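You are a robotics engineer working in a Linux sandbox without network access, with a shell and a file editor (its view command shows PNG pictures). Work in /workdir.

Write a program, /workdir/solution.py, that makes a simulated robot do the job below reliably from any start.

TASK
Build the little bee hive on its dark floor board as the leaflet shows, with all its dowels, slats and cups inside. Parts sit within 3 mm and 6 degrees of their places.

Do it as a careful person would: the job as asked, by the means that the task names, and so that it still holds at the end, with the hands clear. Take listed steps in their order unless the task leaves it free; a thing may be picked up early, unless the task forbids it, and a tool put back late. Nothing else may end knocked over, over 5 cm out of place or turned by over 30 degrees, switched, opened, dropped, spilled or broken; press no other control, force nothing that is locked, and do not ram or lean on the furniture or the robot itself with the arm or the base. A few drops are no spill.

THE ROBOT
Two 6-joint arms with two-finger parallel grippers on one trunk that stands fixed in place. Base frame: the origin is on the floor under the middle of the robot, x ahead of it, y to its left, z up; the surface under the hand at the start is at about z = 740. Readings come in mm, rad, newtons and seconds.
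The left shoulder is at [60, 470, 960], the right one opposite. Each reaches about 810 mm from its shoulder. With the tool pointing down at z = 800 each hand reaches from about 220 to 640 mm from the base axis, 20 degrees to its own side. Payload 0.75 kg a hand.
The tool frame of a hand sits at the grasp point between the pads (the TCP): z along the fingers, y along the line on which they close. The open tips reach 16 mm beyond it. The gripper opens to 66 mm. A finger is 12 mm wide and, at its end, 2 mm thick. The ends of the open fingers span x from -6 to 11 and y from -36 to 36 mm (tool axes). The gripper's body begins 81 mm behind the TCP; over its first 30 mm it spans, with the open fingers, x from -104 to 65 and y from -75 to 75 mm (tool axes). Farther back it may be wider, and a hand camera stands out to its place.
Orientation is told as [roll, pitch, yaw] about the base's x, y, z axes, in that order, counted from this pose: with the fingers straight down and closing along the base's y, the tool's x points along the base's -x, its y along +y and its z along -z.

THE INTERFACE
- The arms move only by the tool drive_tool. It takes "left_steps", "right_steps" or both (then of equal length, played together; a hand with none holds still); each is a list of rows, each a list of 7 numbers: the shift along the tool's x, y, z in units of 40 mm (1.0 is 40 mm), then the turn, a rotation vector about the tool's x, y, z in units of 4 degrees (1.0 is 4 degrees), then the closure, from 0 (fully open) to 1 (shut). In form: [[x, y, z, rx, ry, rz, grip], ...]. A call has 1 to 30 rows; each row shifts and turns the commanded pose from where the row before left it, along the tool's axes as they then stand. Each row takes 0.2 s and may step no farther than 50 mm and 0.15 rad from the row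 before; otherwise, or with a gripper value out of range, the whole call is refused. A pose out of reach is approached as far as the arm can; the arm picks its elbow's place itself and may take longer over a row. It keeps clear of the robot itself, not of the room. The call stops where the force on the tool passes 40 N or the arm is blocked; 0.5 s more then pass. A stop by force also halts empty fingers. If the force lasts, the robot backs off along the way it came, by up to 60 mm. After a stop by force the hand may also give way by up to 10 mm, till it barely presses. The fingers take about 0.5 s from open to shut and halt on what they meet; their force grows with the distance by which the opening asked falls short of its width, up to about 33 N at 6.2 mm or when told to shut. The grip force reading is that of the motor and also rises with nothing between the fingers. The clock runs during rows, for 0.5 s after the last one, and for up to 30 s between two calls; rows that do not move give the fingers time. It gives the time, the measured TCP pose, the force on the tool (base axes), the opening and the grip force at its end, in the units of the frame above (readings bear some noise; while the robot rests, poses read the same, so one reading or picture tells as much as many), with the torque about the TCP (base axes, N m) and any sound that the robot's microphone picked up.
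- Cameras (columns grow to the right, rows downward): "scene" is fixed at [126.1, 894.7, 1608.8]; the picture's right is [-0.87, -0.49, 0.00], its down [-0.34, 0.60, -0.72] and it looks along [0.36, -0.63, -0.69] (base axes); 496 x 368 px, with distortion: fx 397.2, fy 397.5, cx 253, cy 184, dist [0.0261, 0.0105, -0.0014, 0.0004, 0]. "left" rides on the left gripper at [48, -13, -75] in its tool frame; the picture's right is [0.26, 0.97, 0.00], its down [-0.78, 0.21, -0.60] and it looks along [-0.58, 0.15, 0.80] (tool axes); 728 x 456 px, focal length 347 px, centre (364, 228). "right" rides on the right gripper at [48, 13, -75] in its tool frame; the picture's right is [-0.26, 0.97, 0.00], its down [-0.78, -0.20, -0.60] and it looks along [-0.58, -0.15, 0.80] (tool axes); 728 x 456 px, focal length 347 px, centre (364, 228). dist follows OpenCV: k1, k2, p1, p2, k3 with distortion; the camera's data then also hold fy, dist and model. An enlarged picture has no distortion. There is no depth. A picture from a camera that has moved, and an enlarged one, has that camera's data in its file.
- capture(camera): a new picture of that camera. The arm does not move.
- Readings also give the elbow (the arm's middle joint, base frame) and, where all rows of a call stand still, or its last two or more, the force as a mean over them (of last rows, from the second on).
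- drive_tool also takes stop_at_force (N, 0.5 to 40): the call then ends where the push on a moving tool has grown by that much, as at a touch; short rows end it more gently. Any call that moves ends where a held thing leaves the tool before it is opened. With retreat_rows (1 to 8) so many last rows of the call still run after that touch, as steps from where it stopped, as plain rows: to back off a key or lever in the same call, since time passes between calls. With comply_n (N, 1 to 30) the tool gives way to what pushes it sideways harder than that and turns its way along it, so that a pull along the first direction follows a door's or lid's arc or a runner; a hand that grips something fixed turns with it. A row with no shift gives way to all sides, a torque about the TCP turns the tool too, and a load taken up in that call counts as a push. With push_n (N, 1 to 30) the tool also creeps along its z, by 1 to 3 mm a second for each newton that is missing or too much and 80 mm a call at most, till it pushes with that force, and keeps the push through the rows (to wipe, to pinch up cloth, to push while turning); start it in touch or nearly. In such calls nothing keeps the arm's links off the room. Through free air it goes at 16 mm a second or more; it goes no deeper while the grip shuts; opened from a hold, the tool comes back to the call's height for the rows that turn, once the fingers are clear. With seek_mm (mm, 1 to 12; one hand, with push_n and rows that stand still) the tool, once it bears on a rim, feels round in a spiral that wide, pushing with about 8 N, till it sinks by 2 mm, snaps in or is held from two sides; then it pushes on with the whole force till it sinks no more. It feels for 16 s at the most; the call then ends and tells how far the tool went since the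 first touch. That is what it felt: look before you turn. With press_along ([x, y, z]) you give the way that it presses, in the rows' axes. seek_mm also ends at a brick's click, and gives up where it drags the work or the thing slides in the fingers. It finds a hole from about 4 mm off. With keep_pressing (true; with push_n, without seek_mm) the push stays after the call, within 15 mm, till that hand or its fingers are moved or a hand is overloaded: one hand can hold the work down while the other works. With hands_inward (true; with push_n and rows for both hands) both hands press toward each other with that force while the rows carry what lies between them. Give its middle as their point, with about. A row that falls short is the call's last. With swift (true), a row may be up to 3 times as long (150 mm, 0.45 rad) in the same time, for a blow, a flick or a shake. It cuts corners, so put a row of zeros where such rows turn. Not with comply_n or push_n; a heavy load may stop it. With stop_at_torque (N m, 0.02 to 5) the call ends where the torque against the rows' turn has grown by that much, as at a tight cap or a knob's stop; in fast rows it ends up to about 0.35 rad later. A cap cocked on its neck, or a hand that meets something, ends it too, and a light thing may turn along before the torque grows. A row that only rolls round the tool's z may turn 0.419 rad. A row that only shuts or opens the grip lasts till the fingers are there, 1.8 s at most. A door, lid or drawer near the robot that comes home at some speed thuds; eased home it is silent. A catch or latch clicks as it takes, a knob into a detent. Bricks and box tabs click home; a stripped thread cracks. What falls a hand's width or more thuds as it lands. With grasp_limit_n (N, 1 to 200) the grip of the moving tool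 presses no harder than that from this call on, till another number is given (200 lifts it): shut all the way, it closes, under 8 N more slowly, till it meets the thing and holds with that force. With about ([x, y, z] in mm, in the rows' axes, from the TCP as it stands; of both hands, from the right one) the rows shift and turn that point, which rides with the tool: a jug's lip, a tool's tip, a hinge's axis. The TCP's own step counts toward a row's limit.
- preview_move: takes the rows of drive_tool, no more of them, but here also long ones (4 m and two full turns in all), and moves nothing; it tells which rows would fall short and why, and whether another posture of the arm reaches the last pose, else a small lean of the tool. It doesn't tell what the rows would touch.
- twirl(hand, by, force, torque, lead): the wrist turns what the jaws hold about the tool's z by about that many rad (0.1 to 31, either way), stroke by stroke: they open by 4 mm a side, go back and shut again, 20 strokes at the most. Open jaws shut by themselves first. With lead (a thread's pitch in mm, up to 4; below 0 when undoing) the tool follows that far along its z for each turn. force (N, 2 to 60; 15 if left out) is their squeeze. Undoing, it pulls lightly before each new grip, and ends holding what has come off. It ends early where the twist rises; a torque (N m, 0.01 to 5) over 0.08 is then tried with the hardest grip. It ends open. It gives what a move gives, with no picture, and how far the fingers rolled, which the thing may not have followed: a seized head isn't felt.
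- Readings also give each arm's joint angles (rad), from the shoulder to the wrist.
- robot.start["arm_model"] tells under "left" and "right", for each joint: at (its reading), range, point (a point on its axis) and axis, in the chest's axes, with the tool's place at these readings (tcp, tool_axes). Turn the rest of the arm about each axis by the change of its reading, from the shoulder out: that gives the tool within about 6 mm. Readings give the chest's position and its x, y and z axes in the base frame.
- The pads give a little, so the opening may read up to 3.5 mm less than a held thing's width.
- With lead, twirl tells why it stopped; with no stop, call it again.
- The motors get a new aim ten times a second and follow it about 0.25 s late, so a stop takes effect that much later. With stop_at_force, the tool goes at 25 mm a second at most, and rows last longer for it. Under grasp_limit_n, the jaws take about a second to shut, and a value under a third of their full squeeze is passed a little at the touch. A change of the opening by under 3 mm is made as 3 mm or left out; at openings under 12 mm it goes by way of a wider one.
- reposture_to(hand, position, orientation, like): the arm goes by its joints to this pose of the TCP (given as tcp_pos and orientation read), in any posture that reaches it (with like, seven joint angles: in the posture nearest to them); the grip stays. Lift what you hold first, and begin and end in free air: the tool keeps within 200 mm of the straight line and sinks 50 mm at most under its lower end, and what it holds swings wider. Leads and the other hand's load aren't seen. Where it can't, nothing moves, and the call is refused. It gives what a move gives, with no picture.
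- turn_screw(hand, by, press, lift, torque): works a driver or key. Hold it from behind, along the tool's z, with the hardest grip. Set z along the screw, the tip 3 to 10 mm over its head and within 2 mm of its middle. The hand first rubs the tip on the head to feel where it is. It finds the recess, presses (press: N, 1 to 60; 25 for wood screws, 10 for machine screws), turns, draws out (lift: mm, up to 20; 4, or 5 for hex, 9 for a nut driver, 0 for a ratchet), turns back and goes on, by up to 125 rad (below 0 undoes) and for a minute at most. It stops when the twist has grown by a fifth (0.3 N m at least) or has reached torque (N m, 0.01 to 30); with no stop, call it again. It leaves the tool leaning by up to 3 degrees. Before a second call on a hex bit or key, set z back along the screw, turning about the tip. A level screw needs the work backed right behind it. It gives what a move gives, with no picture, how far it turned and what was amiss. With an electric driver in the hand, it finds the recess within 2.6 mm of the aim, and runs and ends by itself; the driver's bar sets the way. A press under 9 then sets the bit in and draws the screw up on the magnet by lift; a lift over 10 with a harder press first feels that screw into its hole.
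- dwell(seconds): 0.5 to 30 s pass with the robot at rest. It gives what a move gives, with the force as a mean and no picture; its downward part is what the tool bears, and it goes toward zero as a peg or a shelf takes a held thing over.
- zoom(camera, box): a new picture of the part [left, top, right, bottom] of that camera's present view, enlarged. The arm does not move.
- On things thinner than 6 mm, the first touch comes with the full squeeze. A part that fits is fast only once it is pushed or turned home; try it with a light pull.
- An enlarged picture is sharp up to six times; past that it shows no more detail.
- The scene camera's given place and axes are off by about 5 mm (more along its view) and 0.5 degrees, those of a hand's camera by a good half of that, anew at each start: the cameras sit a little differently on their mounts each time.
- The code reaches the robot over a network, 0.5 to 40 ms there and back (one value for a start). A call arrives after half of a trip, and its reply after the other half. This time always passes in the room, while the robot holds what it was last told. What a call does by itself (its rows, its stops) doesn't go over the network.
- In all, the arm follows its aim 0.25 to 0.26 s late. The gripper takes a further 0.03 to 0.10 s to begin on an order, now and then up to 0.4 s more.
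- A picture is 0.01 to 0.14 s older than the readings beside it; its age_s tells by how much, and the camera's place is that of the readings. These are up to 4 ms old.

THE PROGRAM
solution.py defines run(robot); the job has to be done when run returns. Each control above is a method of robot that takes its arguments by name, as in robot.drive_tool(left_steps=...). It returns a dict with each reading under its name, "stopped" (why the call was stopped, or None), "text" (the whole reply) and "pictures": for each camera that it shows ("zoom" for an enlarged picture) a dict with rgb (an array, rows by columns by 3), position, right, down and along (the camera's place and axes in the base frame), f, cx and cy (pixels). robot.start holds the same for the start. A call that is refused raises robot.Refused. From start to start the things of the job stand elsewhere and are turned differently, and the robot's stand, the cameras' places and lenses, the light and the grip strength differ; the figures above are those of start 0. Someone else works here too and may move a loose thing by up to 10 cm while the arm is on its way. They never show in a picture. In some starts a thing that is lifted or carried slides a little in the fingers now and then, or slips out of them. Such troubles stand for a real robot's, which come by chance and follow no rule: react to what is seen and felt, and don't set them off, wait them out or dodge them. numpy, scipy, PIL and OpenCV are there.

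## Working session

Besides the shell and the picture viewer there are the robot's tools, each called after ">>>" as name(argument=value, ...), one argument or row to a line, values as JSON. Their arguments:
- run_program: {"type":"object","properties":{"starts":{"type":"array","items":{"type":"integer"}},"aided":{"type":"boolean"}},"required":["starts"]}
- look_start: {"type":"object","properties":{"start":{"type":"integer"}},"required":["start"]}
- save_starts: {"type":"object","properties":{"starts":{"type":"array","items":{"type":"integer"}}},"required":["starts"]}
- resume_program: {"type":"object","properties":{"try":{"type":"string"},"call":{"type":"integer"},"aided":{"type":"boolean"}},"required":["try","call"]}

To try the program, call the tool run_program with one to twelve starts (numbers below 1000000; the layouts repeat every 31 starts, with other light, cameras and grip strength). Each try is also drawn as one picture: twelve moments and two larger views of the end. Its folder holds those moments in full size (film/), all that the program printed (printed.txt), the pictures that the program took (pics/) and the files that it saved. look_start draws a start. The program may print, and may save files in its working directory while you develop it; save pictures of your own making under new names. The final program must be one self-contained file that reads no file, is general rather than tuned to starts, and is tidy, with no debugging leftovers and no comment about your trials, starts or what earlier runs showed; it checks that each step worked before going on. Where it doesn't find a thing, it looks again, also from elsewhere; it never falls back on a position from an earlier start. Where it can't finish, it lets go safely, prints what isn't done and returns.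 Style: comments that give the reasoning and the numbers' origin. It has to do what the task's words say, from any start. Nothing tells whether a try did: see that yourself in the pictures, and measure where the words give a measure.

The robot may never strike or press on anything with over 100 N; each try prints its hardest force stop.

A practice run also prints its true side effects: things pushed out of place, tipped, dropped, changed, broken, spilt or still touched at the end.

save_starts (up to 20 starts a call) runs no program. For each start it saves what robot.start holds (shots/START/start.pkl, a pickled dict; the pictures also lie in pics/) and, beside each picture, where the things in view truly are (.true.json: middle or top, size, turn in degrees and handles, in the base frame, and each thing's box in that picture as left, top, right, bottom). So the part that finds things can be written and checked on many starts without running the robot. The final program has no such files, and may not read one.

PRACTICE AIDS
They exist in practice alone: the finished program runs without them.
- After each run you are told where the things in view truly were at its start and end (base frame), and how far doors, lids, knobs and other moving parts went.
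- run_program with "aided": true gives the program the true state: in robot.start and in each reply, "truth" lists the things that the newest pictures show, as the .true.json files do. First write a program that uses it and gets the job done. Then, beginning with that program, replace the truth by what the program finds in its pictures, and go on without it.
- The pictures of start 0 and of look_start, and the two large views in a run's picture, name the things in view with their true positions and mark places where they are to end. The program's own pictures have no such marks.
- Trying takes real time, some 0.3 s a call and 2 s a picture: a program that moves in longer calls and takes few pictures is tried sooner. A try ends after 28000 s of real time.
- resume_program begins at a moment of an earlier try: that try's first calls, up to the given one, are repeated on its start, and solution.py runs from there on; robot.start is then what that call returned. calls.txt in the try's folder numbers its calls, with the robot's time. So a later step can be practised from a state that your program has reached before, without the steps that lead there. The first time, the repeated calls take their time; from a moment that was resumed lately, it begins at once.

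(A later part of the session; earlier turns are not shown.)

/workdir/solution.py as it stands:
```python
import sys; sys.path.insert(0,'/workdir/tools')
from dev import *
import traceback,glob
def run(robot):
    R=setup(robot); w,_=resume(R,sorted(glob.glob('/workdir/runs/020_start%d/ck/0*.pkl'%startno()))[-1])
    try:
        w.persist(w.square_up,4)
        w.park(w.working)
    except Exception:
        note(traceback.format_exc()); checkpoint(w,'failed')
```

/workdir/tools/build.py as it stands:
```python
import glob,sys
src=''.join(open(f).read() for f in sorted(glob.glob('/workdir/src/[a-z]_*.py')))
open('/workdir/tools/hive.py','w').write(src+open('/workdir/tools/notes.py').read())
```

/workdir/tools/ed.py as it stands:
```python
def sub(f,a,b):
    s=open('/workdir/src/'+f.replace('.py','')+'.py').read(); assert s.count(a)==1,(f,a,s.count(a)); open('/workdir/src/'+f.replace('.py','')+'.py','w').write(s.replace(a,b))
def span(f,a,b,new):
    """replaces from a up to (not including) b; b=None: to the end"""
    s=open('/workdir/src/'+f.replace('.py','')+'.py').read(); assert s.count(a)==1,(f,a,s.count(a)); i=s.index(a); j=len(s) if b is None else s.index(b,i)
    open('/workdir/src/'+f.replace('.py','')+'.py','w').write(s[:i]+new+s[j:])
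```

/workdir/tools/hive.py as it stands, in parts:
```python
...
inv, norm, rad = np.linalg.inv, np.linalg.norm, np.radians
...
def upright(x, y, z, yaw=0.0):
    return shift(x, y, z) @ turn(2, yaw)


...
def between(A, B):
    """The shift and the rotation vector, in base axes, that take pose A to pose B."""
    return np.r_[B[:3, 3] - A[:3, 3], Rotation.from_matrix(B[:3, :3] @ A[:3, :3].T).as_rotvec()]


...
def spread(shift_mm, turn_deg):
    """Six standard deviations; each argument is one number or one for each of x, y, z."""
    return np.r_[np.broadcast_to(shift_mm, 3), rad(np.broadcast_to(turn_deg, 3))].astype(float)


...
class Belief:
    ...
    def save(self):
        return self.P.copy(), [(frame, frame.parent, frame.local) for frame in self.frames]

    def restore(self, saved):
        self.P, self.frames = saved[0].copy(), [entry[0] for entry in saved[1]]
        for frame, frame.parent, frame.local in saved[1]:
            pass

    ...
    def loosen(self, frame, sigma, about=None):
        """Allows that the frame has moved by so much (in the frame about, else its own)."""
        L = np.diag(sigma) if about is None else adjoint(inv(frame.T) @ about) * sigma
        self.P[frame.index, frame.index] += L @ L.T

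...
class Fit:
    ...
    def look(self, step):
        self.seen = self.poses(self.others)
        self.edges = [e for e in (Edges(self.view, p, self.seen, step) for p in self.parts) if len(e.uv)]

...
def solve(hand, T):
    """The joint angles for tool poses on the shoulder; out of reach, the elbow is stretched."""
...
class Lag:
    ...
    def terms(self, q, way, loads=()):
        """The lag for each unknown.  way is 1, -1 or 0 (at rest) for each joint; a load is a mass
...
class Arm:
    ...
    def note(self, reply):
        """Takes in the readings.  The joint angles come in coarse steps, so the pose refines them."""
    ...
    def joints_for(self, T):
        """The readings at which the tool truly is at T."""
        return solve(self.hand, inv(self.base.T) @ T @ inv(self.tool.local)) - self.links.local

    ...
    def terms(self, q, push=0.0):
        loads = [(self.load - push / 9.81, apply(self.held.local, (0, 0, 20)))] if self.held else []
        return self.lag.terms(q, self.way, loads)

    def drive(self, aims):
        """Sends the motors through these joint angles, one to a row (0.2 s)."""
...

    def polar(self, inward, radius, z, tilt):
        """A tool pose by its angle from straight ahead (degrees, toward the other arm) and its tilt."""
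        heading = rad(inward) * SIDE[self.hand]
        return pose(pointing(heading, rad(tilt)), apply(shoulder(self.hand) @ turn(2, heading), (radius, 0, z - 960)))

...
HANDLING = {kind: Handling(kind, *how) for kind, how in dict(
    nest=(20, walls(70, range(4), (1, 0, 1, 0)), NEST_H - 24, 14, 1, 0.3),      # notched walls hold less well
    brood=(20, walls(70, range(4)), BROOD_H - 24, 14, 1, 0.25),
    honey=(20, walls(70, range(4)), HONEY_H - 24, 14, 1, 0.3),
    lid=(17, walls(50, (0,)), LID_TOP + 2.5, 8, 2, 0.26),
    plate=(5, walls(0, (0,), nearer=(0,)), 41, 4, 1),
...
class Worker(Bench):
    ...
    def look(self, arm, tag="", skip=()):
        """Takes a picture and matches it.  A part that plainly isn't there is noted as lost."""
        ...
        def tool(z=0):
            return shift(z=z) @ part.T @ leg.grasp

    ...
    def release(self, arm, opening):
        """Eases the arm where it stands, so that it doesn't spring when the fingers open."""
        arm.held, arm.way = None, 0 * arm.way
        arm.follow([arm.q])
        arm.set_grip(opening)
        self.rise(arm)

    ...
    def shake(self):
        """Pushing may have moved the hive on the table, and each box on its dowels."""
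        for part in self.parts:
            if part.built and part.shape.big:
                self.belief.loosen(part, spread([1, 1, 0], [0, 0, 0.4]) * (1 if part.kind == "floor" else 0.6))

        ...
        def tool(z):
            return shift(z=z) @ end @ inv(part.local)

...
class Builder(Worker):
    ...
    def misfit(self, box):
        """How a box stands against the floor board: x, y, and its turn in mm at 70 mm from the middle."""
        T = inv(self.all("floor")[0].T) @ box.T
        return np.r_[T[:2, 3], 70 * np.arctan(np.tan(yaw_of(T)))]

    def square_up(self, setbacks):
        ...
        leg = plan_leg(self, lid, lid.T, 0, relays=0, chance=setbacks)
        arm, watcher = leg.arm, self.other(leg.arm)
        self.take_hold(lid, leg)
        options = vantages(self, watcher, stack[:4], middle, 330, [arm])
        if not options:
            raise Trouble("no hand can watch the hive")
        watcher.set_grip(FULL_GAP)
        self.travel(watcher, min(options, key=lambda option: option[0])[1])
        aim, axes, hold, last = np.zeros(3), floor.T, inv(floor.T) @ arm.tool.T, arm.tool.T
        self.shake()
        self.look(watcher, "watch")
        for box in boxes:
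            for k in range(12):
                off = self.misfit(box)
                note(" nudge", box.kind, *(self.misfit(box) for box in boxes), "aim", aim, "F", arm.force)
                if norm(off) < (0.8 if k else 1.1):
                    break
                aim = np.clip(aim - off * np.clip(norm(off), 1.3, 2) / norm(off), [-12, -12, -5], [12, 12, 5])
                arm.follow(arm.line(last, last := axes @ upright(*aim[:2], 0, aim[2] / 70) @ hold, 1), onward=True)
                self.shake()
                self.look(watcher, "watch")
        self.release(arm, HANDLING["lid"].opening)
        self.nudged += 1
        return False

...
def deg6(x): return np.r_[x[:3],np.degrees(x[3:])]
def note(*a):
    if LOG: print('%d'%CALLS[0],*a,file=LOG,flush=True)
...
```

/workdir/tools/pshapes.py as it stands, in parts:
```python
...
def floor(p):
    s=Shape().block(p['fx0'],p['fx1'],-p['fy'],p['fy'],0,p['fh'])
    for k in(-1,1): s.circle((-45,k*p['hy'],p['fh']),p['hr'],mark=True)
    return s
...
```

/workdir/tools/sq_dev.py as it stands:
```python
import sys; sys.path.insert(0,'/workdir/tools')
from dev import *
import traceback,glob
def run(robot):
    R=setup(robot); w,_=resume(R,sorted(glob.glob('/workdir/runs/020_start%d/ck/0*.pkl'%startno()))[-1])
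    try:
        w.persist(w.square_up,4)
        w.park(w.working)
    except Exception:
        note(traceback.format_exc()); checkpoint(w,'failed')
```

```bash
cd /workdir && grep -vE "  see|travel" runs/021_start4/log.txt | cut -c1-170 | head -70; grep "see" runs/021_start4/log.txt | head -12; grep -E "MISFIT|TROUBLE" runs/021_start4/log.txt
```

```text
639 MISFIT [-0.9 -0.1  0.1] [-2.8 -0.1  0.4] [-3.4  0.4  0.6] [-3.0  0.2  0.7]
644  near [ 0.4  0.1  0.8 -0.1  0.2 -0.2]
646  down [ 0.4  1.7  4.8  0.2 -0.2  0.2] [6.1 5.8 1.1]
648  near [ 0.5  1.1 -1.9 -0.1 -0.0 -0.1]
649  down [-0.7  0.1  0.1 -0.1 -0.0 -0.3] [7.7 6.4 1.0]
650  gap 17.4 [-0.9  0.1  0.2 -0.1 -0.0 -0.2]
653  nudge nest [-0.9 -0.3  0.2] [-2.8  0.1  0.4] [-3.5  0.4  0.9] [-4.0 -0.7  0.9] aim [0.0 0.0 0.0] F [ 4.0  4.2 -0.2]
653  nudge brood [-0.9 -0.3  0.2] [-2.8  0.1  0.4] [-3.5  0.4  0.9] [-4.0 -0.7  0.9] aim [0.0 0.0 0.0] F [ 4.0  4.2 -0.2]
655  nudge brood [-0.9 -0.4  0.2] [-2.8  0.3  0.4] [-3.5  0.6  1.1] [-3.1 -0.5  0.8] aim [ 2.0 -0.0 -0.3] F [-6.6 -4.9 -0.2]
657  nudge brood [-0.9 -0.5  0.2] [-2.8  0.6  0.3] [-2.9  1.6  0.8] [-1.9  0.9  0.5] aim [ 4.0 -0.3 -0.5] F [-6.4 -4.9  0.2]
659  nudge brood [-0.9 -0.7  0.2] [-2.6  0.7  0.2] [-2.3  2.3  0.5] [-1.2  1.8  0.2] aim [ 5.9 -0.7 -0.7] F [-8.9 -6.0  0.3]
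661  nudge brood [-0.9 -0.8  0.2] [-2.7  0.7  0.2] [-2.0  2.7  0.5] [-0.8  2.4  0.2] aim [ 7.8 -1.2 -0.8] F [-9.1 -6.7 -0.7]
663  nudge brood [-0.9 -0.9  0.2] [-2.1  1.0  0.3] [-1.0  3.2  0.6] [0.4 3.1 0.5] aim [ 9.8 -1.7 -1.0] F [-8.0 -6.4  0.4]
665  nudge brood [-0.9 -1.0  0.1] [-1.3  1.5  0.0] [-0.0  3.8  0.2] [1.3 4.0 0.1] aim [11.6 -2.5 -1.2] F [-4.1 -1.5  1.0]
667  nudge brood [-0.9 -1.2  0.2] [-1.3  1.6  0.1] [-0.1  4.0  0.2] [1.1 4.2 0.1] aim [12.0 -4.0 -1.3] F [6.7 7.3 1.1]
669  nudge brood [-0.9 -1.3  0.1] [-1.3  1.7  0.1] [-0.2  4.1  0.2] [0.9 4.0 0.1] aim [12.0 -5.6 -1.3] F [6.4 8.1 0.4]
671  nudge brood [-0.9 -1.5  0.1] [-1.3  1.7  0.1] [-0.3  4.1  0.2] [0.7 3.4 0.2] aim [12.0 -7.2 -1.4] F [7.1 7.8 0.7]
673  nudge brood [-0.9 -1.7  0.1] [-1.3  1.6  0.0] [-0.7  3.2  0.2] [0.3 2.3 0.2] aim [12.0 -8.8 -1.4] F [6.3 7.8 0.2]
675  nudge brood [-0.9 -1.9  0.0] [-1.3  1.6  0.1] [-0.9  2.3  0.3] [-0.0  1.2  0.3] aim [ 12.0 -10.3  -1.5] F [7.5 8.7 0.9]
677  nudge honey [-0.8 -2.2  0.0] [-1.5  1.3  0.2] [-1.3  1.5  0.4] [-0.7  0.5  0.2] aim [ 12.0 -11.9  -1.5] F [ 8.2 10.0  0.5]
679  nudge honey [-0.7 -2.4  0.0] [-1.5  1.3  0.3] [-1.2  1.2  0.3] [-0.8  0.4  0.1] aim [ 12.0 -12.0  -1.9] F [7.0 8.3 1.9]
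681  nudge honey [-0.7 -2.8 -0.0] [-1.5  1.1  0.1] [-1.0  0.7 -0.0] [-0.5  0.1 -0.3] aim [ 12.0 -12.0  -2.2] F [ 6.1  7.5 -0.1]
683  nudge honey [-0.7 -3.0 -0.1] [-1.5  1.1  0.2] [-1.0  0.7 -0.1] [-0.8  0.3 -0.5] aim [ 12.0 -12.0  -2.2] F [6.4 7.5 0.1]
685  nudge honey [-0.6 -3.3 -0.1] [-1.5  1.2  0.2] [-1.1  0.9 -0.1] [-1.2  0.7 -0.7] aim [ 12.0 -12.0  -2.1] F [ 6.4  7.0 -0.2]
687  nudge honey [-0.6 -3.6 -0.1] [-1.5  1.1  0.2] [-1.1  0.8 -0.1] [-1.6  0.8 -0.8] aim [ 12.0 -12.0  -1.9] F [ 0.6  4.3 -0.4]
689  nudge honey [-0.5 -4.1 -0.1] [-1.5  1.0  0.2] [-1.1  0.6 -0.0] [-1.8  0.9 -0.9] aim [ 12.0 -12.0  -1.9] F [2.1 3.9 0.7]
691  nudge honey [-0.4 -4.4 -0.1] [-1.5  1.2  0.3] [-1.2  0.7 -0.0] [-2.1  1.3 -1.0] aim [ 12.0 -12.0  -1.8] F [ 2.3  4.5 -0.1]
693  nudge honey [-0.3 -4.6 -0.1] [-1.4  1.3  0.3] [-1.1  0.7  0.0] [-2.2  1.6 -1.1] aim [ 12.0 -12.0  -1.8] F [1.1 3.5 0.5]
695  nudge honey [-0.3 -4.8 -0.1] [-1.4  1.4  0.3] [-1.1  0.8  0.0] [-2.4  1.8 -1.2] aim [ 12.0 -12.0  -1.8] F [1.3 2.7 0.5]
697  nudge honey [-0.2 -4.9 -0.1] [-1.4  1.5  0.3] [-1.1  0.9  0.0] [-2.6  2.2 -1.3] aim [ 12.0 -12.0  -1.9] F [1.6 3.6 0.0]
699  nudge honey [-0.2 -5.0 -0.2] [-1.5  1.7  0.4] [-1.1  1.0  0.1] [-2.8  2.6 -1.3] aim [ 12.0 -12.0  -1.9] F [1.3 3.7 0.2]
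701  nudge lid [-0.1 -5.3 -0.2] [-1.5  1.8  0.3] [-1.1  1.1  0.1] [-3.1  2.9 -1.5] aim [ 12.0 -12.0  -2.0] F [ 2.0  2.8 -0.4]
703  nudge lid [-0.1 -5.4 -0.2] [-1.6  1.8  0.5] [-1.4  1.1  0.2] [-3.8  3.6 -1.5] aim [ 12.0 -12.0  -1.3] F [-8.0 -4.4  0.0]
705  nudge lid [-0.0 -5.6 -0.2] [-1.6  1.9  0.5] [-1.2  1.2  0.3] [-3.8  4.2 -1.4] aim [ 12.0 -12.0  -0.8] F [-4.8 -0.3  0.2]
707  nudge lid [-0.0 -5.7 -0.2] [-1.5  1.9  0.6] [-1.0  1.3  0.6] [-3.8  4.4 -1.2] aim [ 12.0 -12.0  -0.3] F [-7.8 -3.6 -0.5]
709  nudge lid [-0.0 -5.8 -0.2] [-1.6  2.0  0.6] [-0.9  1.4  0.6] [-3.9  4.7 -1.2] aim [ 12.0 -12.0   0.1] F [-1.6  2.1  1.4]
711  nudge lid [ 0.0 -5.9 -0.1] [-1.5  2.0  0.8] [-0.9  1.6  0.9] [-4.0  5.0 -0.8] aim [ 12.0 -12.0   0.5] F [-6.2 -1.7  0.3]
713  nudge lid [ 0.0 -6.0 -0.0] [-1.5  1.9  0.8] [-0.9  1.5  0.9] [-4.2  5.1 -0.9] aim [ 12.0 -12.0   0.8] F [-6.0 -0.7 -0.2]
715  nudge lid [ 0.2 -6.3  0.1] [-1.4  1.8  0.9] [-0.8  1.5  1.1] [-4.2  5.1 -0.5] aim [ 12.0 -12.0   1.0] F [-7.1 -3.4  1.2]
717  nudge lid [ 0.3 -6.4  0.2] [-1.3  1.9  1.0] [-0.7  1.5  1.2] [-4.2  5.2 -0.5] aim [ 12.0 -12.0   1.2] F [-3.8  0.7  0.4]
719  nudge lid [ 0.4 -6.7  0.3] [-1.3  1.9  1.0] [-0.6  1.6  1.3] [-4.1  5.2 -0.4] aim [ 12.0 -12.0   1.3] F [-5.1  0.2  0.2]
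721  nudge lid [ 0.5 -6.9  0.3] [-1.3  2.0  1.1] [-0.6  1.6  1.3] [-4.2  5.4 -0.3] aim [ 12.0 -12.0   1.4] F [-4.0 -1.1 -0.3]
723  nudge lid [ 0.5 -7.0  0.3] [-1.2  2.0  1.1] [-0.5  1.6  1.4] [-4.2  5.4 -0.3] aim [ 12.0 -12.0   1.5] F [-4.6  0.4  0.3]
738 MISFIT [ 0.9 -9.1  0.4] [-0.5 -2.7  1.3] [ 0.6 -4.0  1.6] [ 0.4 -4.0  2.0]
742  near [ 1.8 -0.2  1.0  0.2 -0.2 -0.1]
744  down [-0.4  0.5  0.8  0.1 -0.1  0.2] [7.4 6.0 0.6]
745  gap 17.4 [-0.3  0.4  0.4  0.2 -0.2 -0.1]
748  nudge nest [ 0.2 -7.8  0.4] [-0.9 -1.4  1.1] [ 0.1 -3.1  1.8] [-0.4 -4.0  2.1] aim [0.0 0.0 0.0] F [8.0 6.6 1.0]
750  nudge nest [-0.0 -5.8  0.5] [-1.1 -0.6  1.0] [ 0.1 -2.8  1.8] [ 0.2 -3.7  1.9] aim [-0.1  2.0 -0.1] F [-6.3 -5.8 -0.1]
752  nudge nest [-0.2 -4.7  0.6] [-1.3 -0.3  0.9] [ 0.2 -2.5  1.9] [ 1.1 -2.6  1.7] aim [-0.1  4.0 -0.3] F [-4.4 -4.1  0.0]
754  nudge nest [-0.3 -3.6  0.6] [-1.3 -0.1  0.9] [ 0.4 -2.2  1.8] [ 1.3 -1.8  1.5] aim [ 0.0  6.0 -0.5] F [-7.3 -7.5 -0.4]
756  nudge nest [-0.4 -2.7  0.7] [-1.3  0.2  0.8] [ 0.9 -1.1  1.6] [ 1.6 -0.4  1.0] aim [ 0.2  7.9 -0.9] F [-7.9 -6.7  0.0]
758  nudge nest [-0.5 -2.2  0.7] [-0.8  0.9  0.4] [1.8 0.9 1.0] [2.3 2.0 0.4] aim [ 0.5  9.8 -1.4] F [-9.0 -7.6  0.2]
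760  nudge nest [-0.5 -2.0  0.7] [-0.4  1.7  0.0] [2.1 2.5 0.5] [ 2.3  3.8 -0.3] aim [ 0.9 11.7 -2.0] F [-7.5 -8.5  0.5]
762  nudge nest [ 0.1 -0.8  0.1] [ 0.4  3.5 -0.6] [3.3 5.4 0.1] [ 3.0  6.3 -1.0] aim [ 1.4 12.0 -2.6] F [ 2.8 -1.4  6.3]
764  nudge nest [ 0.1 -0.5 -0.1] [ 0.4  3.7 -0.8] [3.4 6.0 0.1] [ 2.9  6.6 -1.2] aim [ 1.2 12.0 -2.8] F [4.3 0.6 9.2]
764  nudge brood [ 0.1 -0.5 -0.1] [ 0.4  3.7 -0.8] [3.4 6.0 0.1] [ 2.9  6.6 -1.2] aim [ 1.2 12.0 -2.8] F [4.3 0.6 9.2]
766  nudge brood [ 0.1 -0.4 -0.2] [ 0.4  3.8 -0.8] [3.4 6.2 0.4] [ 1.5  6.1 -0.8] aim [ 1.0 10.1 -2.4] F [8.1 7.9 0.5]
768  nudge brood [ 0.1 -0.4 -0.2] [ 0.3  3.8 -0.7] [3.3 6.4 1.1] [ 0.4  5.4 -0.3] aim [ 0.8  8.1 -1.9] F [9.4 7.8 1.8]
770  nudge brood [ 0.1 -0.5 -0.2] [ 0.3  3.8 -0.7] [3.4 6.5 1.6] [-0.8  4.8 -0.1] aim [ 0.6  6.2 -1.6] F [ 6.9  6.8 -0.4]
772  nudge brood [ 0.1 -0.6 -0.2] [ 0.0  3.7 -0.4] [3.2 6.6 2.6] [-2.0  3.9  0.5] aim [ 0.5  4.2 -1.2] F [ 6.6  6.4 -0.1]
774  nudge brood [ 0.1 -0.8 -0.3] [-0.0  3.6 -0.3] [3.8 6.3 3.4] [-2.0  3.3  0.7] aim [ 0.5  2.2 -1.0] F [6.4 6.5 0.1]
776  nudge brood [ 0.1 -0.9 -0.2] [-0.8  3.3  0.2] [3.5 6.4 4.2] [-2.9  2.7  1.1] aim [ 0.5  0.2 -0.8] F [8.9 8.8 1.2]
778  nudge brood [ 0.1 -1.0 -0.2] [-1.3  3.1  0.6] [3.3 6.6 5.0] [-3.6  2.1  1.3] aim [ 1.0 -1.7 -0.9] F [8.2 9.5 0.8]
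780  nudge brood [-0.0 -1.3 -0.2] [-1.6  2.8  0.8] [3.4 6.7 5.6] [-4.0  1.7  1.4] aim [ 1.7 -3.5 -1.3] F [8.5 9.7 1.4]
782  nudge brood [-0.1 -1.5 -0.2] [-1.6  2.4  0.8] [3.9 6.5 5.9] [-4.2  1.5  1.1] aim [ 2.7 -5.2 -1.8] F [ 6.8  9.7 -0.4]
784  nudge brood [-0.2 -1.8 -0.2] [-1.6  1.9  0.9] [4.3 6.1 6.3] [-4.3  0.7  1.0] aim [ 3.8 -6.8 -2.3] F [ 3.2  4.8 -2.8]
786  nudge brood [-0.4 -2.0  0.0] [-1.8  1.4  1.0] [4.8 5.8 6.6] [-4.5  0.1  0.8] aim [ 5.0 -8.2 -3.0] F [ 2.5  4.6 -0.3]
788  nudge honey [-0.4 -2.2  0.1] [-1.8  1.1  1.0] [5.3 5.4 6.7] [-3.7 -0.5  0.1] aim [ 6.4 -9.4 -3.8] F [5.2 8.7 0.6]
790  nudge honey [-0.5 -2.4  0.0] [-1.5  0.8  0.7] [6.5 4.4 6.3] [-3.0 -1.2 -0.9] aim [  5.4 -10.5  -5.0] F [ 8.0  8.8 -0.2]
636   see inspect ne79/168 li82/144 br92/136 ho90/127 fl83/130 re66/53 pl76/59
639   see inspect ne78/161 li76/233 br86/151 ho92/145 fl83/115 re70/30 pl83/61 bu69/19
642   see hover li71/318 tr89/128 bu88/62
646   see down li61/255 tr94/107 bu86/74
653   see watch ne82/166 li85/145 br92/139 ho94/122 fl83/132 re67/53 pl76/58
655   see watch ne80/168 li85/144 br91/138 ho93/125 fl82/133 re65/53 pl74/59
657   see watch ne82/166 li84/138 br92/139 ho92/130 fl82/132 re63/53 pl76/58
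659   see watch ne81/164 li85/139 br92/139 ho91/131 fl82/131 re62/53 pl76/58
661   see watch ne81/165 li85/142 br92/139 ho89/135 fl81/134 re64/53 pl77/58
663   see watch ne80/172 li85/144 br92/137 ho91/136 fl79/134 re63/53 pl75/58
665   see watch ne81/173 li82/143 br93/137 ho91/136 fl81/135 re62/53 pl77/58
667   see watch ne82/174 li80/144 br91/137 ho90/136 fl79/133 re61/53 pl73/59
639 MISFIT [-0.9 -0.1  0.1] [-2.8 -0.1  0.4] [-3.4  0.4  0.6] [-3.0  0.2  0.7]
738 MISFIT [ 0.9 -9.1  0.4] [-0.5 -2.7  1.3] [ 0.6 -4.0  1.6] [ 0.4 -4.0  2.0]
846 MISFIT [-1.4 -2.6 -0.3] [-1.2 -4.2  0.2] [8.9 0.2 8.5] [ 0.9 -4.9  0.9]
962 MISFIT [-1.5 -3.4 -0.6] [-0.7 -4.7 -0.2] [1.5 6.9 3.9] [-6.2  0.5 -3.4]
```

```bash
cd /workdir && for r in 3 4 14 12; do echo "== $r"; awk '/LEG/{k=$3; if(k=="cup"||k=="lid"||k=="bung")print $1,$2,$3,$4,$5,$6,$7} (k=="cup"||k=="lid"||k=="bung") && / (rim|swept|in|stirred|home|centre) +\[/' runs/020_start$r/log.txt | cut -c1-110; done
```

```text
== 3
465 LEG cup right False tilt 10
483 LEG cup left True tilt 28
500  rim [0.8 1.2 0.4 0.3 0.1 0.0] F [-0.6  0.1  1.7] h 11.8
501  swept [ 2.1  2.9  3.5  5.5 -4.9  0.5] F [ 4.4 -3.7  3.4] h 5.3
502  in [-1.3 -0.4 -1.0  0.6 -0.2 -0.3] F [-3.4  2.5 -0.1] h -0.8
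504  home [-0.4 -0.4 -1.2  2.0  0.4 -0.6] F [-2.4  1.4  3.2] h -0.7
510 LEG cup right False tilt 10
527 LEG cup left True tilt 35
543  rim [ 0.2 -1.4  0.7 -0.1  0.1 -0.0] F [-0.7 -1.0  1.8] h 12.1
544  swept [-1.6 -2.7  1.7 -5.2  5.4 -0.2] F [ 2.1 -2.9  5.3] h 3.4
545  in [-1.5 -0.8  2.8  0.2  0.4 -0.0] F [ 0.1 -0.2  5.6] h 2.9
546  stirred [ 0.2 -1.0  2.9 -0.1  0.2 -0.1] F [ 6.2 -5.7  3.4] h 2.9
547  stirred [ 0.2 -2.0  2.5 -0.1  0.2  0.1] F [ 4.3 -5.1  2.3] h 2.6
548  stirred [-0.1  0.7 -1.6  0.2  0.4 -0.1] F [ 6.1 -7.1  1.6] h -1.5
550  home [ 0.2  1.5 -0.8  2.7  4.6  0.4] F [ 5.3 -6.5  2.8] h 0.4
556 LEG lid right True tilt 41
572  rim [ 0.2 -0.7 -1.8 -0.0  0.1 -0.1] F [ 9.8  7.7 -0.9] h 12.9
573  swept [-2.1 -2.8  1.4  0.9 -1.1 -0.3] F [-5.9 -5.8 -2.1] h 3.4
574  in [-1.4 -0.9 -0.1 -0.3  0.3  0.3] F [-8.0 -7.4 -1.1] h 0.5
576  home [-0.6 -2.0  0.6 -0.6 -0.0 -0.2] F [ 0.8 -1.3  6.2] h 1.3
576  centre [-3.3 -2.4 -0.3] aim [0.0 0.0 0.0]
577  centre [-0.9  0.7 -0.2] aim [2.3 1.7 0.2]
578  centre [-0.3  1.6 -0.1] aim [2.9 1.3 0.3]
579  centre [-1.3 -0.2  0.5] aim [3.0 0.1 0.4]
580  centre [-0.2  0.7  0.0] aim [3.0 0.3 0.1]
587 LEG bung left True tilt 35
603  rim [ 1.0  1.0 -0.6 -0.0  0.2 -0.1] F [ 8.1 -6.0  1.9] h 18.0
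604  swept [ 2.3  3.1 14.3  5.0 -5.1  0.5] F [ 5.7 -5.1  4.1] h 15.2
605  in [-0.1 -0.2 12.0  0.2 -0.0 -0.2] F [-1.0  0.0  2.8] h 12.0
606  stirred [-1.6  0.1  1.4  0.6  0.8 -0.0] F [ 7.6 -5.8  1.6] h 1.5
608  home [ 0.7 -0.9  0.8  0.3  0.5 -0.3] F [ 6.1 -4.0  5.0] h 0.9
== 4
524 LEG cup right True tilt 35
540  rim [ 0.0  0.4  1.8 -0.1 -0.0 -0.1] F [0.4 1.4 0.9] h 13.1
541  swept [-3.5  1.6  3.9  4.8  5.5  0.0] F [-0.9 -0.5  4.3] h 5.6
542  in [-1.9  2.0  3.5  0.1  0.1  0.3] F [-2.8 -3.8  5.1] h 3.6
543  stirred [-0.2  0.7  2.6  0.1  0.2 -0.0] F [4.3 4.9 3.2] h 2.7
544  stirred [ 0.1 -0.4 -0.8 -0.1  0.5 -0.0] F [6.9 5.8 2.5] h -0.7
546  home [ 2.8  0.1  1.8 -1.2  1.9 -0.5] F [4.4 4.4 2.6] h 2.3
552 LEG cup right True tilt 28
566  rim [-0.7 -1.1 -4.3 -0.2  0.3  0.0] F [-3.4 -3.1  0.2] h 7.0
567  swept [-0.6  0.4 -1.0 -5.3 -4.9 -0.4] F [1.7 1.9 2.7] h 0.7
568  in [-1.4  0.5 -2.0 -0.7  0.2  0.3] F [-6.4 -3.9  0.0] h -1.9
570  home [-0.1  0.8 -1.8 -2.7 -0.1  0.4] F [-0.4 -0.1  2.1] h -1.2
576 LEG lid right True tilt 28
594  rim [-0.2  0.8 -1.4  0.2  0.2 -0.1] F [ 9.1  6.2 -0.9] h 13.4
595  swept [ 0.0  0.4  1.3 -2.0  1.6  0.1] F [7.8 7.1 0.5] h 5.1
596  in [-0.2 -0.4  0.3 -0.4  0.0 -0.1] F [8.8 7.0 2.1] h 0.8
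598  home [-0.0  0.0  0.3  0.5 -0.3 -0.3] F [7.5 7.1 1.6] h 1.1
598  centre [-2.6 -2.1 -0.2] aim [0.0 0.0 0.0]
599  centre [-1.2 -1.0  0.3] aim [1.8 1.5 0.1]
600  centre [-0.3 -0.6  0.3] aim [ 2.6  2.2 -0.1]
607 LEG bung left True tilt 46
623  rim [-0.0  0.8 -3.7 -0.2 -0.0 -0.2] F [ 1.1 -1.0  1.8] h 14.9
624  swept [ 3.4 -3.1  6.0  4.4  4.2 -0.2] F [-3.4  2.6 -0.8] h 6.7
625  in [ 2.8 -3.2  3.6 -1.1 -0.6 -0.0] F [-5.6  5.7 -1.1] h 3.7
627  home [-0.7  1.8  0.5  1.1  0.8  0.3] F [0.9 0.1 8.3] h 0.6
== 14
498 LEG cup right False tilt 10
509 LEG cup right False tilt 10
525 LEG cup left True tilt 28
541  rim [ 0.2  1.2 -1.7  0.1  0.3  0.1] F [-1.7  0.6  0.4] h 9.7
542  swept [-1.9  0.8 -2.4  5.3 -4.5  0.3] F [ 3.9 -2.5  3.8] h -0.8
543  in [-1.0  0.8 -3.2  1.0  0.2 -0.4] F [-7.3  3.5 -0.5] h -2.9
545  home [ 1.7 -1.1 -2.7 -0.1 -0.0 -0.3] F [-0.8 -0.5  4.4] h -2.7
552 LEG cup right False tilt 10
570 LEG cup left True tilt 35
588  rim [-0.4 -0.8  1.1  0.0  0.0  0.0] F [-1.1  0.4  1.0] h 12.4
589  swept [ 0.5  2.6  3.0  5.4 -4.9  0.4] F [-5.4  2.9  3.9] h 4.7
590  in [ 0.5  0.2  2.4  0.5 -0.2 -0.1] F [-0.5 -1.0  2.4] h 2.5
592  home [ 1.0  1.5  2.7  8.4 -0.3 -0.1] F [ 3.2 -3.0  6.0] h 4.7
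596  rim [ 0.2  1.1  1.8  0.3 -0.2  0.1] F [-0.3 -0.4  1.9] h 13.2
597  swept [-0.9  0.8  5.1 -4.8 -5.3 -0.4] F [-5.3  1.3  4.0] h 6.8
598  in [-1.0  0.8 -2.1  0.7 -0.2 -0.0] F [-4.5  2.4  0.7] h -1.9
600  home [-0.8  0.3 -1.7  1.4 -0.2 -0.1] F [-3.8  2.3  2.8] h -1.4
606 LEG lid right True tilt 54
622  rim [ 1.2  1.6 -5.8 -0.2  0.2 -0.3] F [ 2.4  1.4 -0.1] h 8.6
623  rim [-1.5 -0.6 -0.1 -0.1 -0.1  0.1] F [ 0.0  0.1 -1.3] h 14.8
624  swept [-1.2 -4.9  1.9  0.7 -1.0 -0.4] F [-3.4 -5.2 -0.6] h 3.7
625  in [-0.0 -1.7  0.6 -0.4  0.3  0.1] F [-7.9 -8.8 -0.4] h 1.4
627  home [ 0.9 -0.9  1.2  0.2 -0.0 -0.3] F [-4.6 -5.4  4.2] h 1.4
627  centre [-1.5  1.4  0.3] aim [0.0 0.0 0.0]
628  centre [-1.0  1.5  0.5] aim [ 1.0 -1.0 -0.2]
629  centre [-0.6 -0.2 -0.2] aim [ 1.7 -2.0 -0.5]
636 LEG bung left True tilt 28
651  rim [ 0.4 -1.7 -0.4 -0.2  0.2  0.2] F [ 8.5 -5.8  0.8] h 18.2
652  swept [ 2.2 -0.4 13.9  5.0 -5.1 -0.1] F [-2.3  1.7 -0.1] h 14.7
653  in [-0.0 -0.1 11.7  0.1  0.2  0.1] F [ 7.3 -5.7  4.4] h 11.7
654  stirred [ 3.2 -2.3  2.9 -0.9 -0.7 -0.1] F [-6.0  4.1 -3.4] h 3.1
656  home [-1.6  1.7  0.3  1.2  1.3 -0.7] F [-0.2 -1.4 10.4] h 0.5
== 12
454 LEG cup right False tilt 10
470 LEG cup left True tilt 10
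487  rim [ 0.3 -1.2 -0.0 -0.1  0.2 -0.4] F [ 0.3 -0.4  2.4] h 11.4
488  swept [-1.4  2.0  0.3 -4.8 -4.6 -0.1] F [-1.9  0.9 -0.2] h 1.9
489  in [-0.9  1.5 -2.0  0.3  0.3  0.4] F [-5.2  5.9 -0.6] h -1.9
491  home [ 0.9 -0.0 -1.9  0.2  0.2 -0.4] F [ 0.1 -1.0  5.0] h -1.9
497 LEG cup right False tilt 10
515 LEG cup left True tilt 10
531  rim [-0.5  1.2 -0.9  0.2  0.1  0.3] F [0.6 0.4 1.3] h 10.5
532  swept [-1.8  0.9  2.2 -5.0 -4.8 -0.4] F [-4.2  1.5 -0.7] h 3.8
533  in [-1.8  1.1  0.5  0.1  0.2 -0.1] F [-5.6  5.0 -1.1] h 0.6
535  home [ 0.0  0.7 -2.1  0.3 -0.1  0.1] F [ 3.3 -0.2  7.4] h -2.0
541 LEG lid right True tilt 50
556  rim [ 0.6  0.6 -5.4 -0.5  0.4  0.3] F [ 6.9  7.7 -2.2] h 8.4
557  swept [-0.4 -3.4  1.5  1.0 -0.7 -0.4] F [-4.7 -6.2  0.3] h 3.3
558  in [ 0.1 -2.0  1.1 -0.3  0.2 -0.0] F [-5.3 -8.0 -0.5] h 1.5
560  home [ 1.1 -0.7  0.6  0.3  0.2  0.2] F [-5.2 -8.8  3.8] h 1.0
560  centre [-2.5 -0.9 -0.2] aim [0.0 0.0 0.0]
561  centre [-0.6  1.2 -0.3] aim [1.8 0.6 0.1]
562  centre [-0.0  2.1 -0.3] aim [ 2.2 -0.3  0.3]
563  centre [-1.8 -1.0 -0.2] aim [ 2.2 -1.7  0.6]
564  centre [-0.9 -0.5  0.3] aim [ 3.0 -1.0  0.7]
565  centre [-0.2  0.0  0.2] aim [ 3.0 -0.6  0.5]
572 LEG bung left True tilt 10
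588  rim [-0.9 -0.1  4.3  0.0  0.2  0.1] F [ 6.1 -4.2  2.0] h 23.0
589  swept [ 1.9 -0.4 10.7  5.0 -5.2 -0.0] F [ 4.8 -2.8  0.9] h 11.5
590  in [ 1.2 -0.8  3.1 -0.4 -0.6  0.0] F [ 9.0 -5.6  2.3] h 3.2
592  home [0.3 0.6 1.3 0.8 0.5 0.2] F [ 7.5 -4.0  5.6] h 1.4
```

```bash
cd /workdir && python3 - <<'EOF'
import sys; sys.path.insert(0,'tools')
from ed import *
sub('f_arm','''    def polar(self''','''    def insist(self, T):
        """Gets to T against a drag of some newtons: each joint's aim moves on by what it still lacks."""
        q, self.way = self.joints_for(T), 0 * self.way
        free = q - self.terms(q) @ self.lag.x
        for k in range(10):
            if norm(between(T, self.tool.T)[:3]) < 0.7:
                break
            self.drive([np.clip(solve(self.hand, self.aim) + 1.3 * (q - self.q), free - rad(2), free + rad(2))])
        note("   insist", k, deg6(between(T, self.tool.T)), np.degrees(solve(self.hand, self.aim) - free))

    def polar(self''')
span('j_job','        aim, axes, hold, last =','        self.release(arm, HANDLING["lid"]','''        aim, axes, hold = np.zeros(3), floor.T, inv(floor.T) @ arm.tool.T
        self.shake()
        self.look(watcher, "watch")
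        before = self.belief.save()
        for box in boxes:
            for k in range(10):
                off = self.misfit(box)
                note(" nudge", box.kind, *(self.misfit(box) for box in boxes), "aim", aim, "F", arm.force)
                if norm(off) < (0.9 if k else 1.3):
                    break
                aim = np.clip(aim - off * np.clip(norm(off), 1.2, 2) / norm(off), [-12, -12, -4], [12, 12, 4])
                arm.insist(axes @ upright(*aim[:2], 1.5, aim[2] / 70) @ hold)
                self.belief.restore(before)
                self.belief.loosen(floor, spread([0.5, 0.5, 0], [0, 0, 0.2]))
                for loose in boxes:
                    self.belief.loosen(loose, spread([1.5, 1.5, loose is lid], [0.5 * (loose is lid)] * 2 + [0.7]))
                self.look(watcher, "watch")
''')
EOF
python3 tools/build.py; sed -i 's/square_up,4/square_up,2/' tools/sq_dev.py; cp tools/sq_dev.py solution.py
```

```text
(no output)
```

>>> resume_program(
  try="020_start4",
  call=633,
  aided=true,
)

```text
start 4: the program ran to its end; ended at 1428 s after 514 calls; force stops 0; side effects: none; picture: runs/022_start4/film.png
truly, at the start (base frame, mm): nest box middle [618.0, 181.0, 770.0], turned -85.0 degrees; brood box middle [561.0, 429.0, 765.0], turned 142.0 degrees; honey box middle [741.0, -234.0, 762.0], turned 6.0 degrees; hive lid middle [642.0, -491.0, 759.0], turned 154.0 degrees; hive dowel middle [356.0, 24.0, 755.0], turned 127.0 degrees; hive dowel middle [330.0, 270.0, 755.0], turned -101.0 degrees; hive dowel middle [361.0, 340.0, 755.0], turned -43.0 degrees; hive dowel middle [303.0, -25.0, 755.0], turned 118.0 degrees; hive dowel middle [504.0, 263.0, 755.0], turned 34.0 degrees; hive dowel middle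 [319.0, 441.0, 755.0], turned 2.0 degrees; entrance plate middle [370.0, -113.0, 765.0], turned 55.0 degrees; bamboo slat middle [419.0, -202.0, 756.0], turned -58.0 degrees; bamboo slat middle [441.0, -237.0, 756.0], turned -58.0 degrees; bamboo slat middle [463.0, -273.0, 756.0], turned -58.0 degrees; feeder cup middle [485.0, -353.0, 753.0], turned 126.0 degrees; feeder cup middle [306.0, -273.0, 753.0], turned -107.0 degrees
truly, at the end (base frame, mm): nest box middle [543.0, -32.0, 800.0], turned -90.0 degrees; brood box middle [548.0, -34.0, 855.0], turned -91.0 degrees; honey box middle [546.0, -35.0, 902.0], turned -92.0 degrees; hive lid middle [546.0, -24.0, 944.0], turned -89.0 degrees; entrance plate middle [457.0, -32.0, 799.0], turned -90.0 degrees; vent bung middle [546.0, -24.0, 946.0], turned -42.0 degrees; dowel block middle [415.0, 175.0, 749.0], turned -90.0 degrees; hive floor middle [541.0, -30.0, 755.0], turned -90.0 degrees; slat rest middle [441.0, -237.0, 746.0], turned -58.0 degrees; leaflet middle [853.0, 299.0, 873.0], turned -96.0 degrees
```

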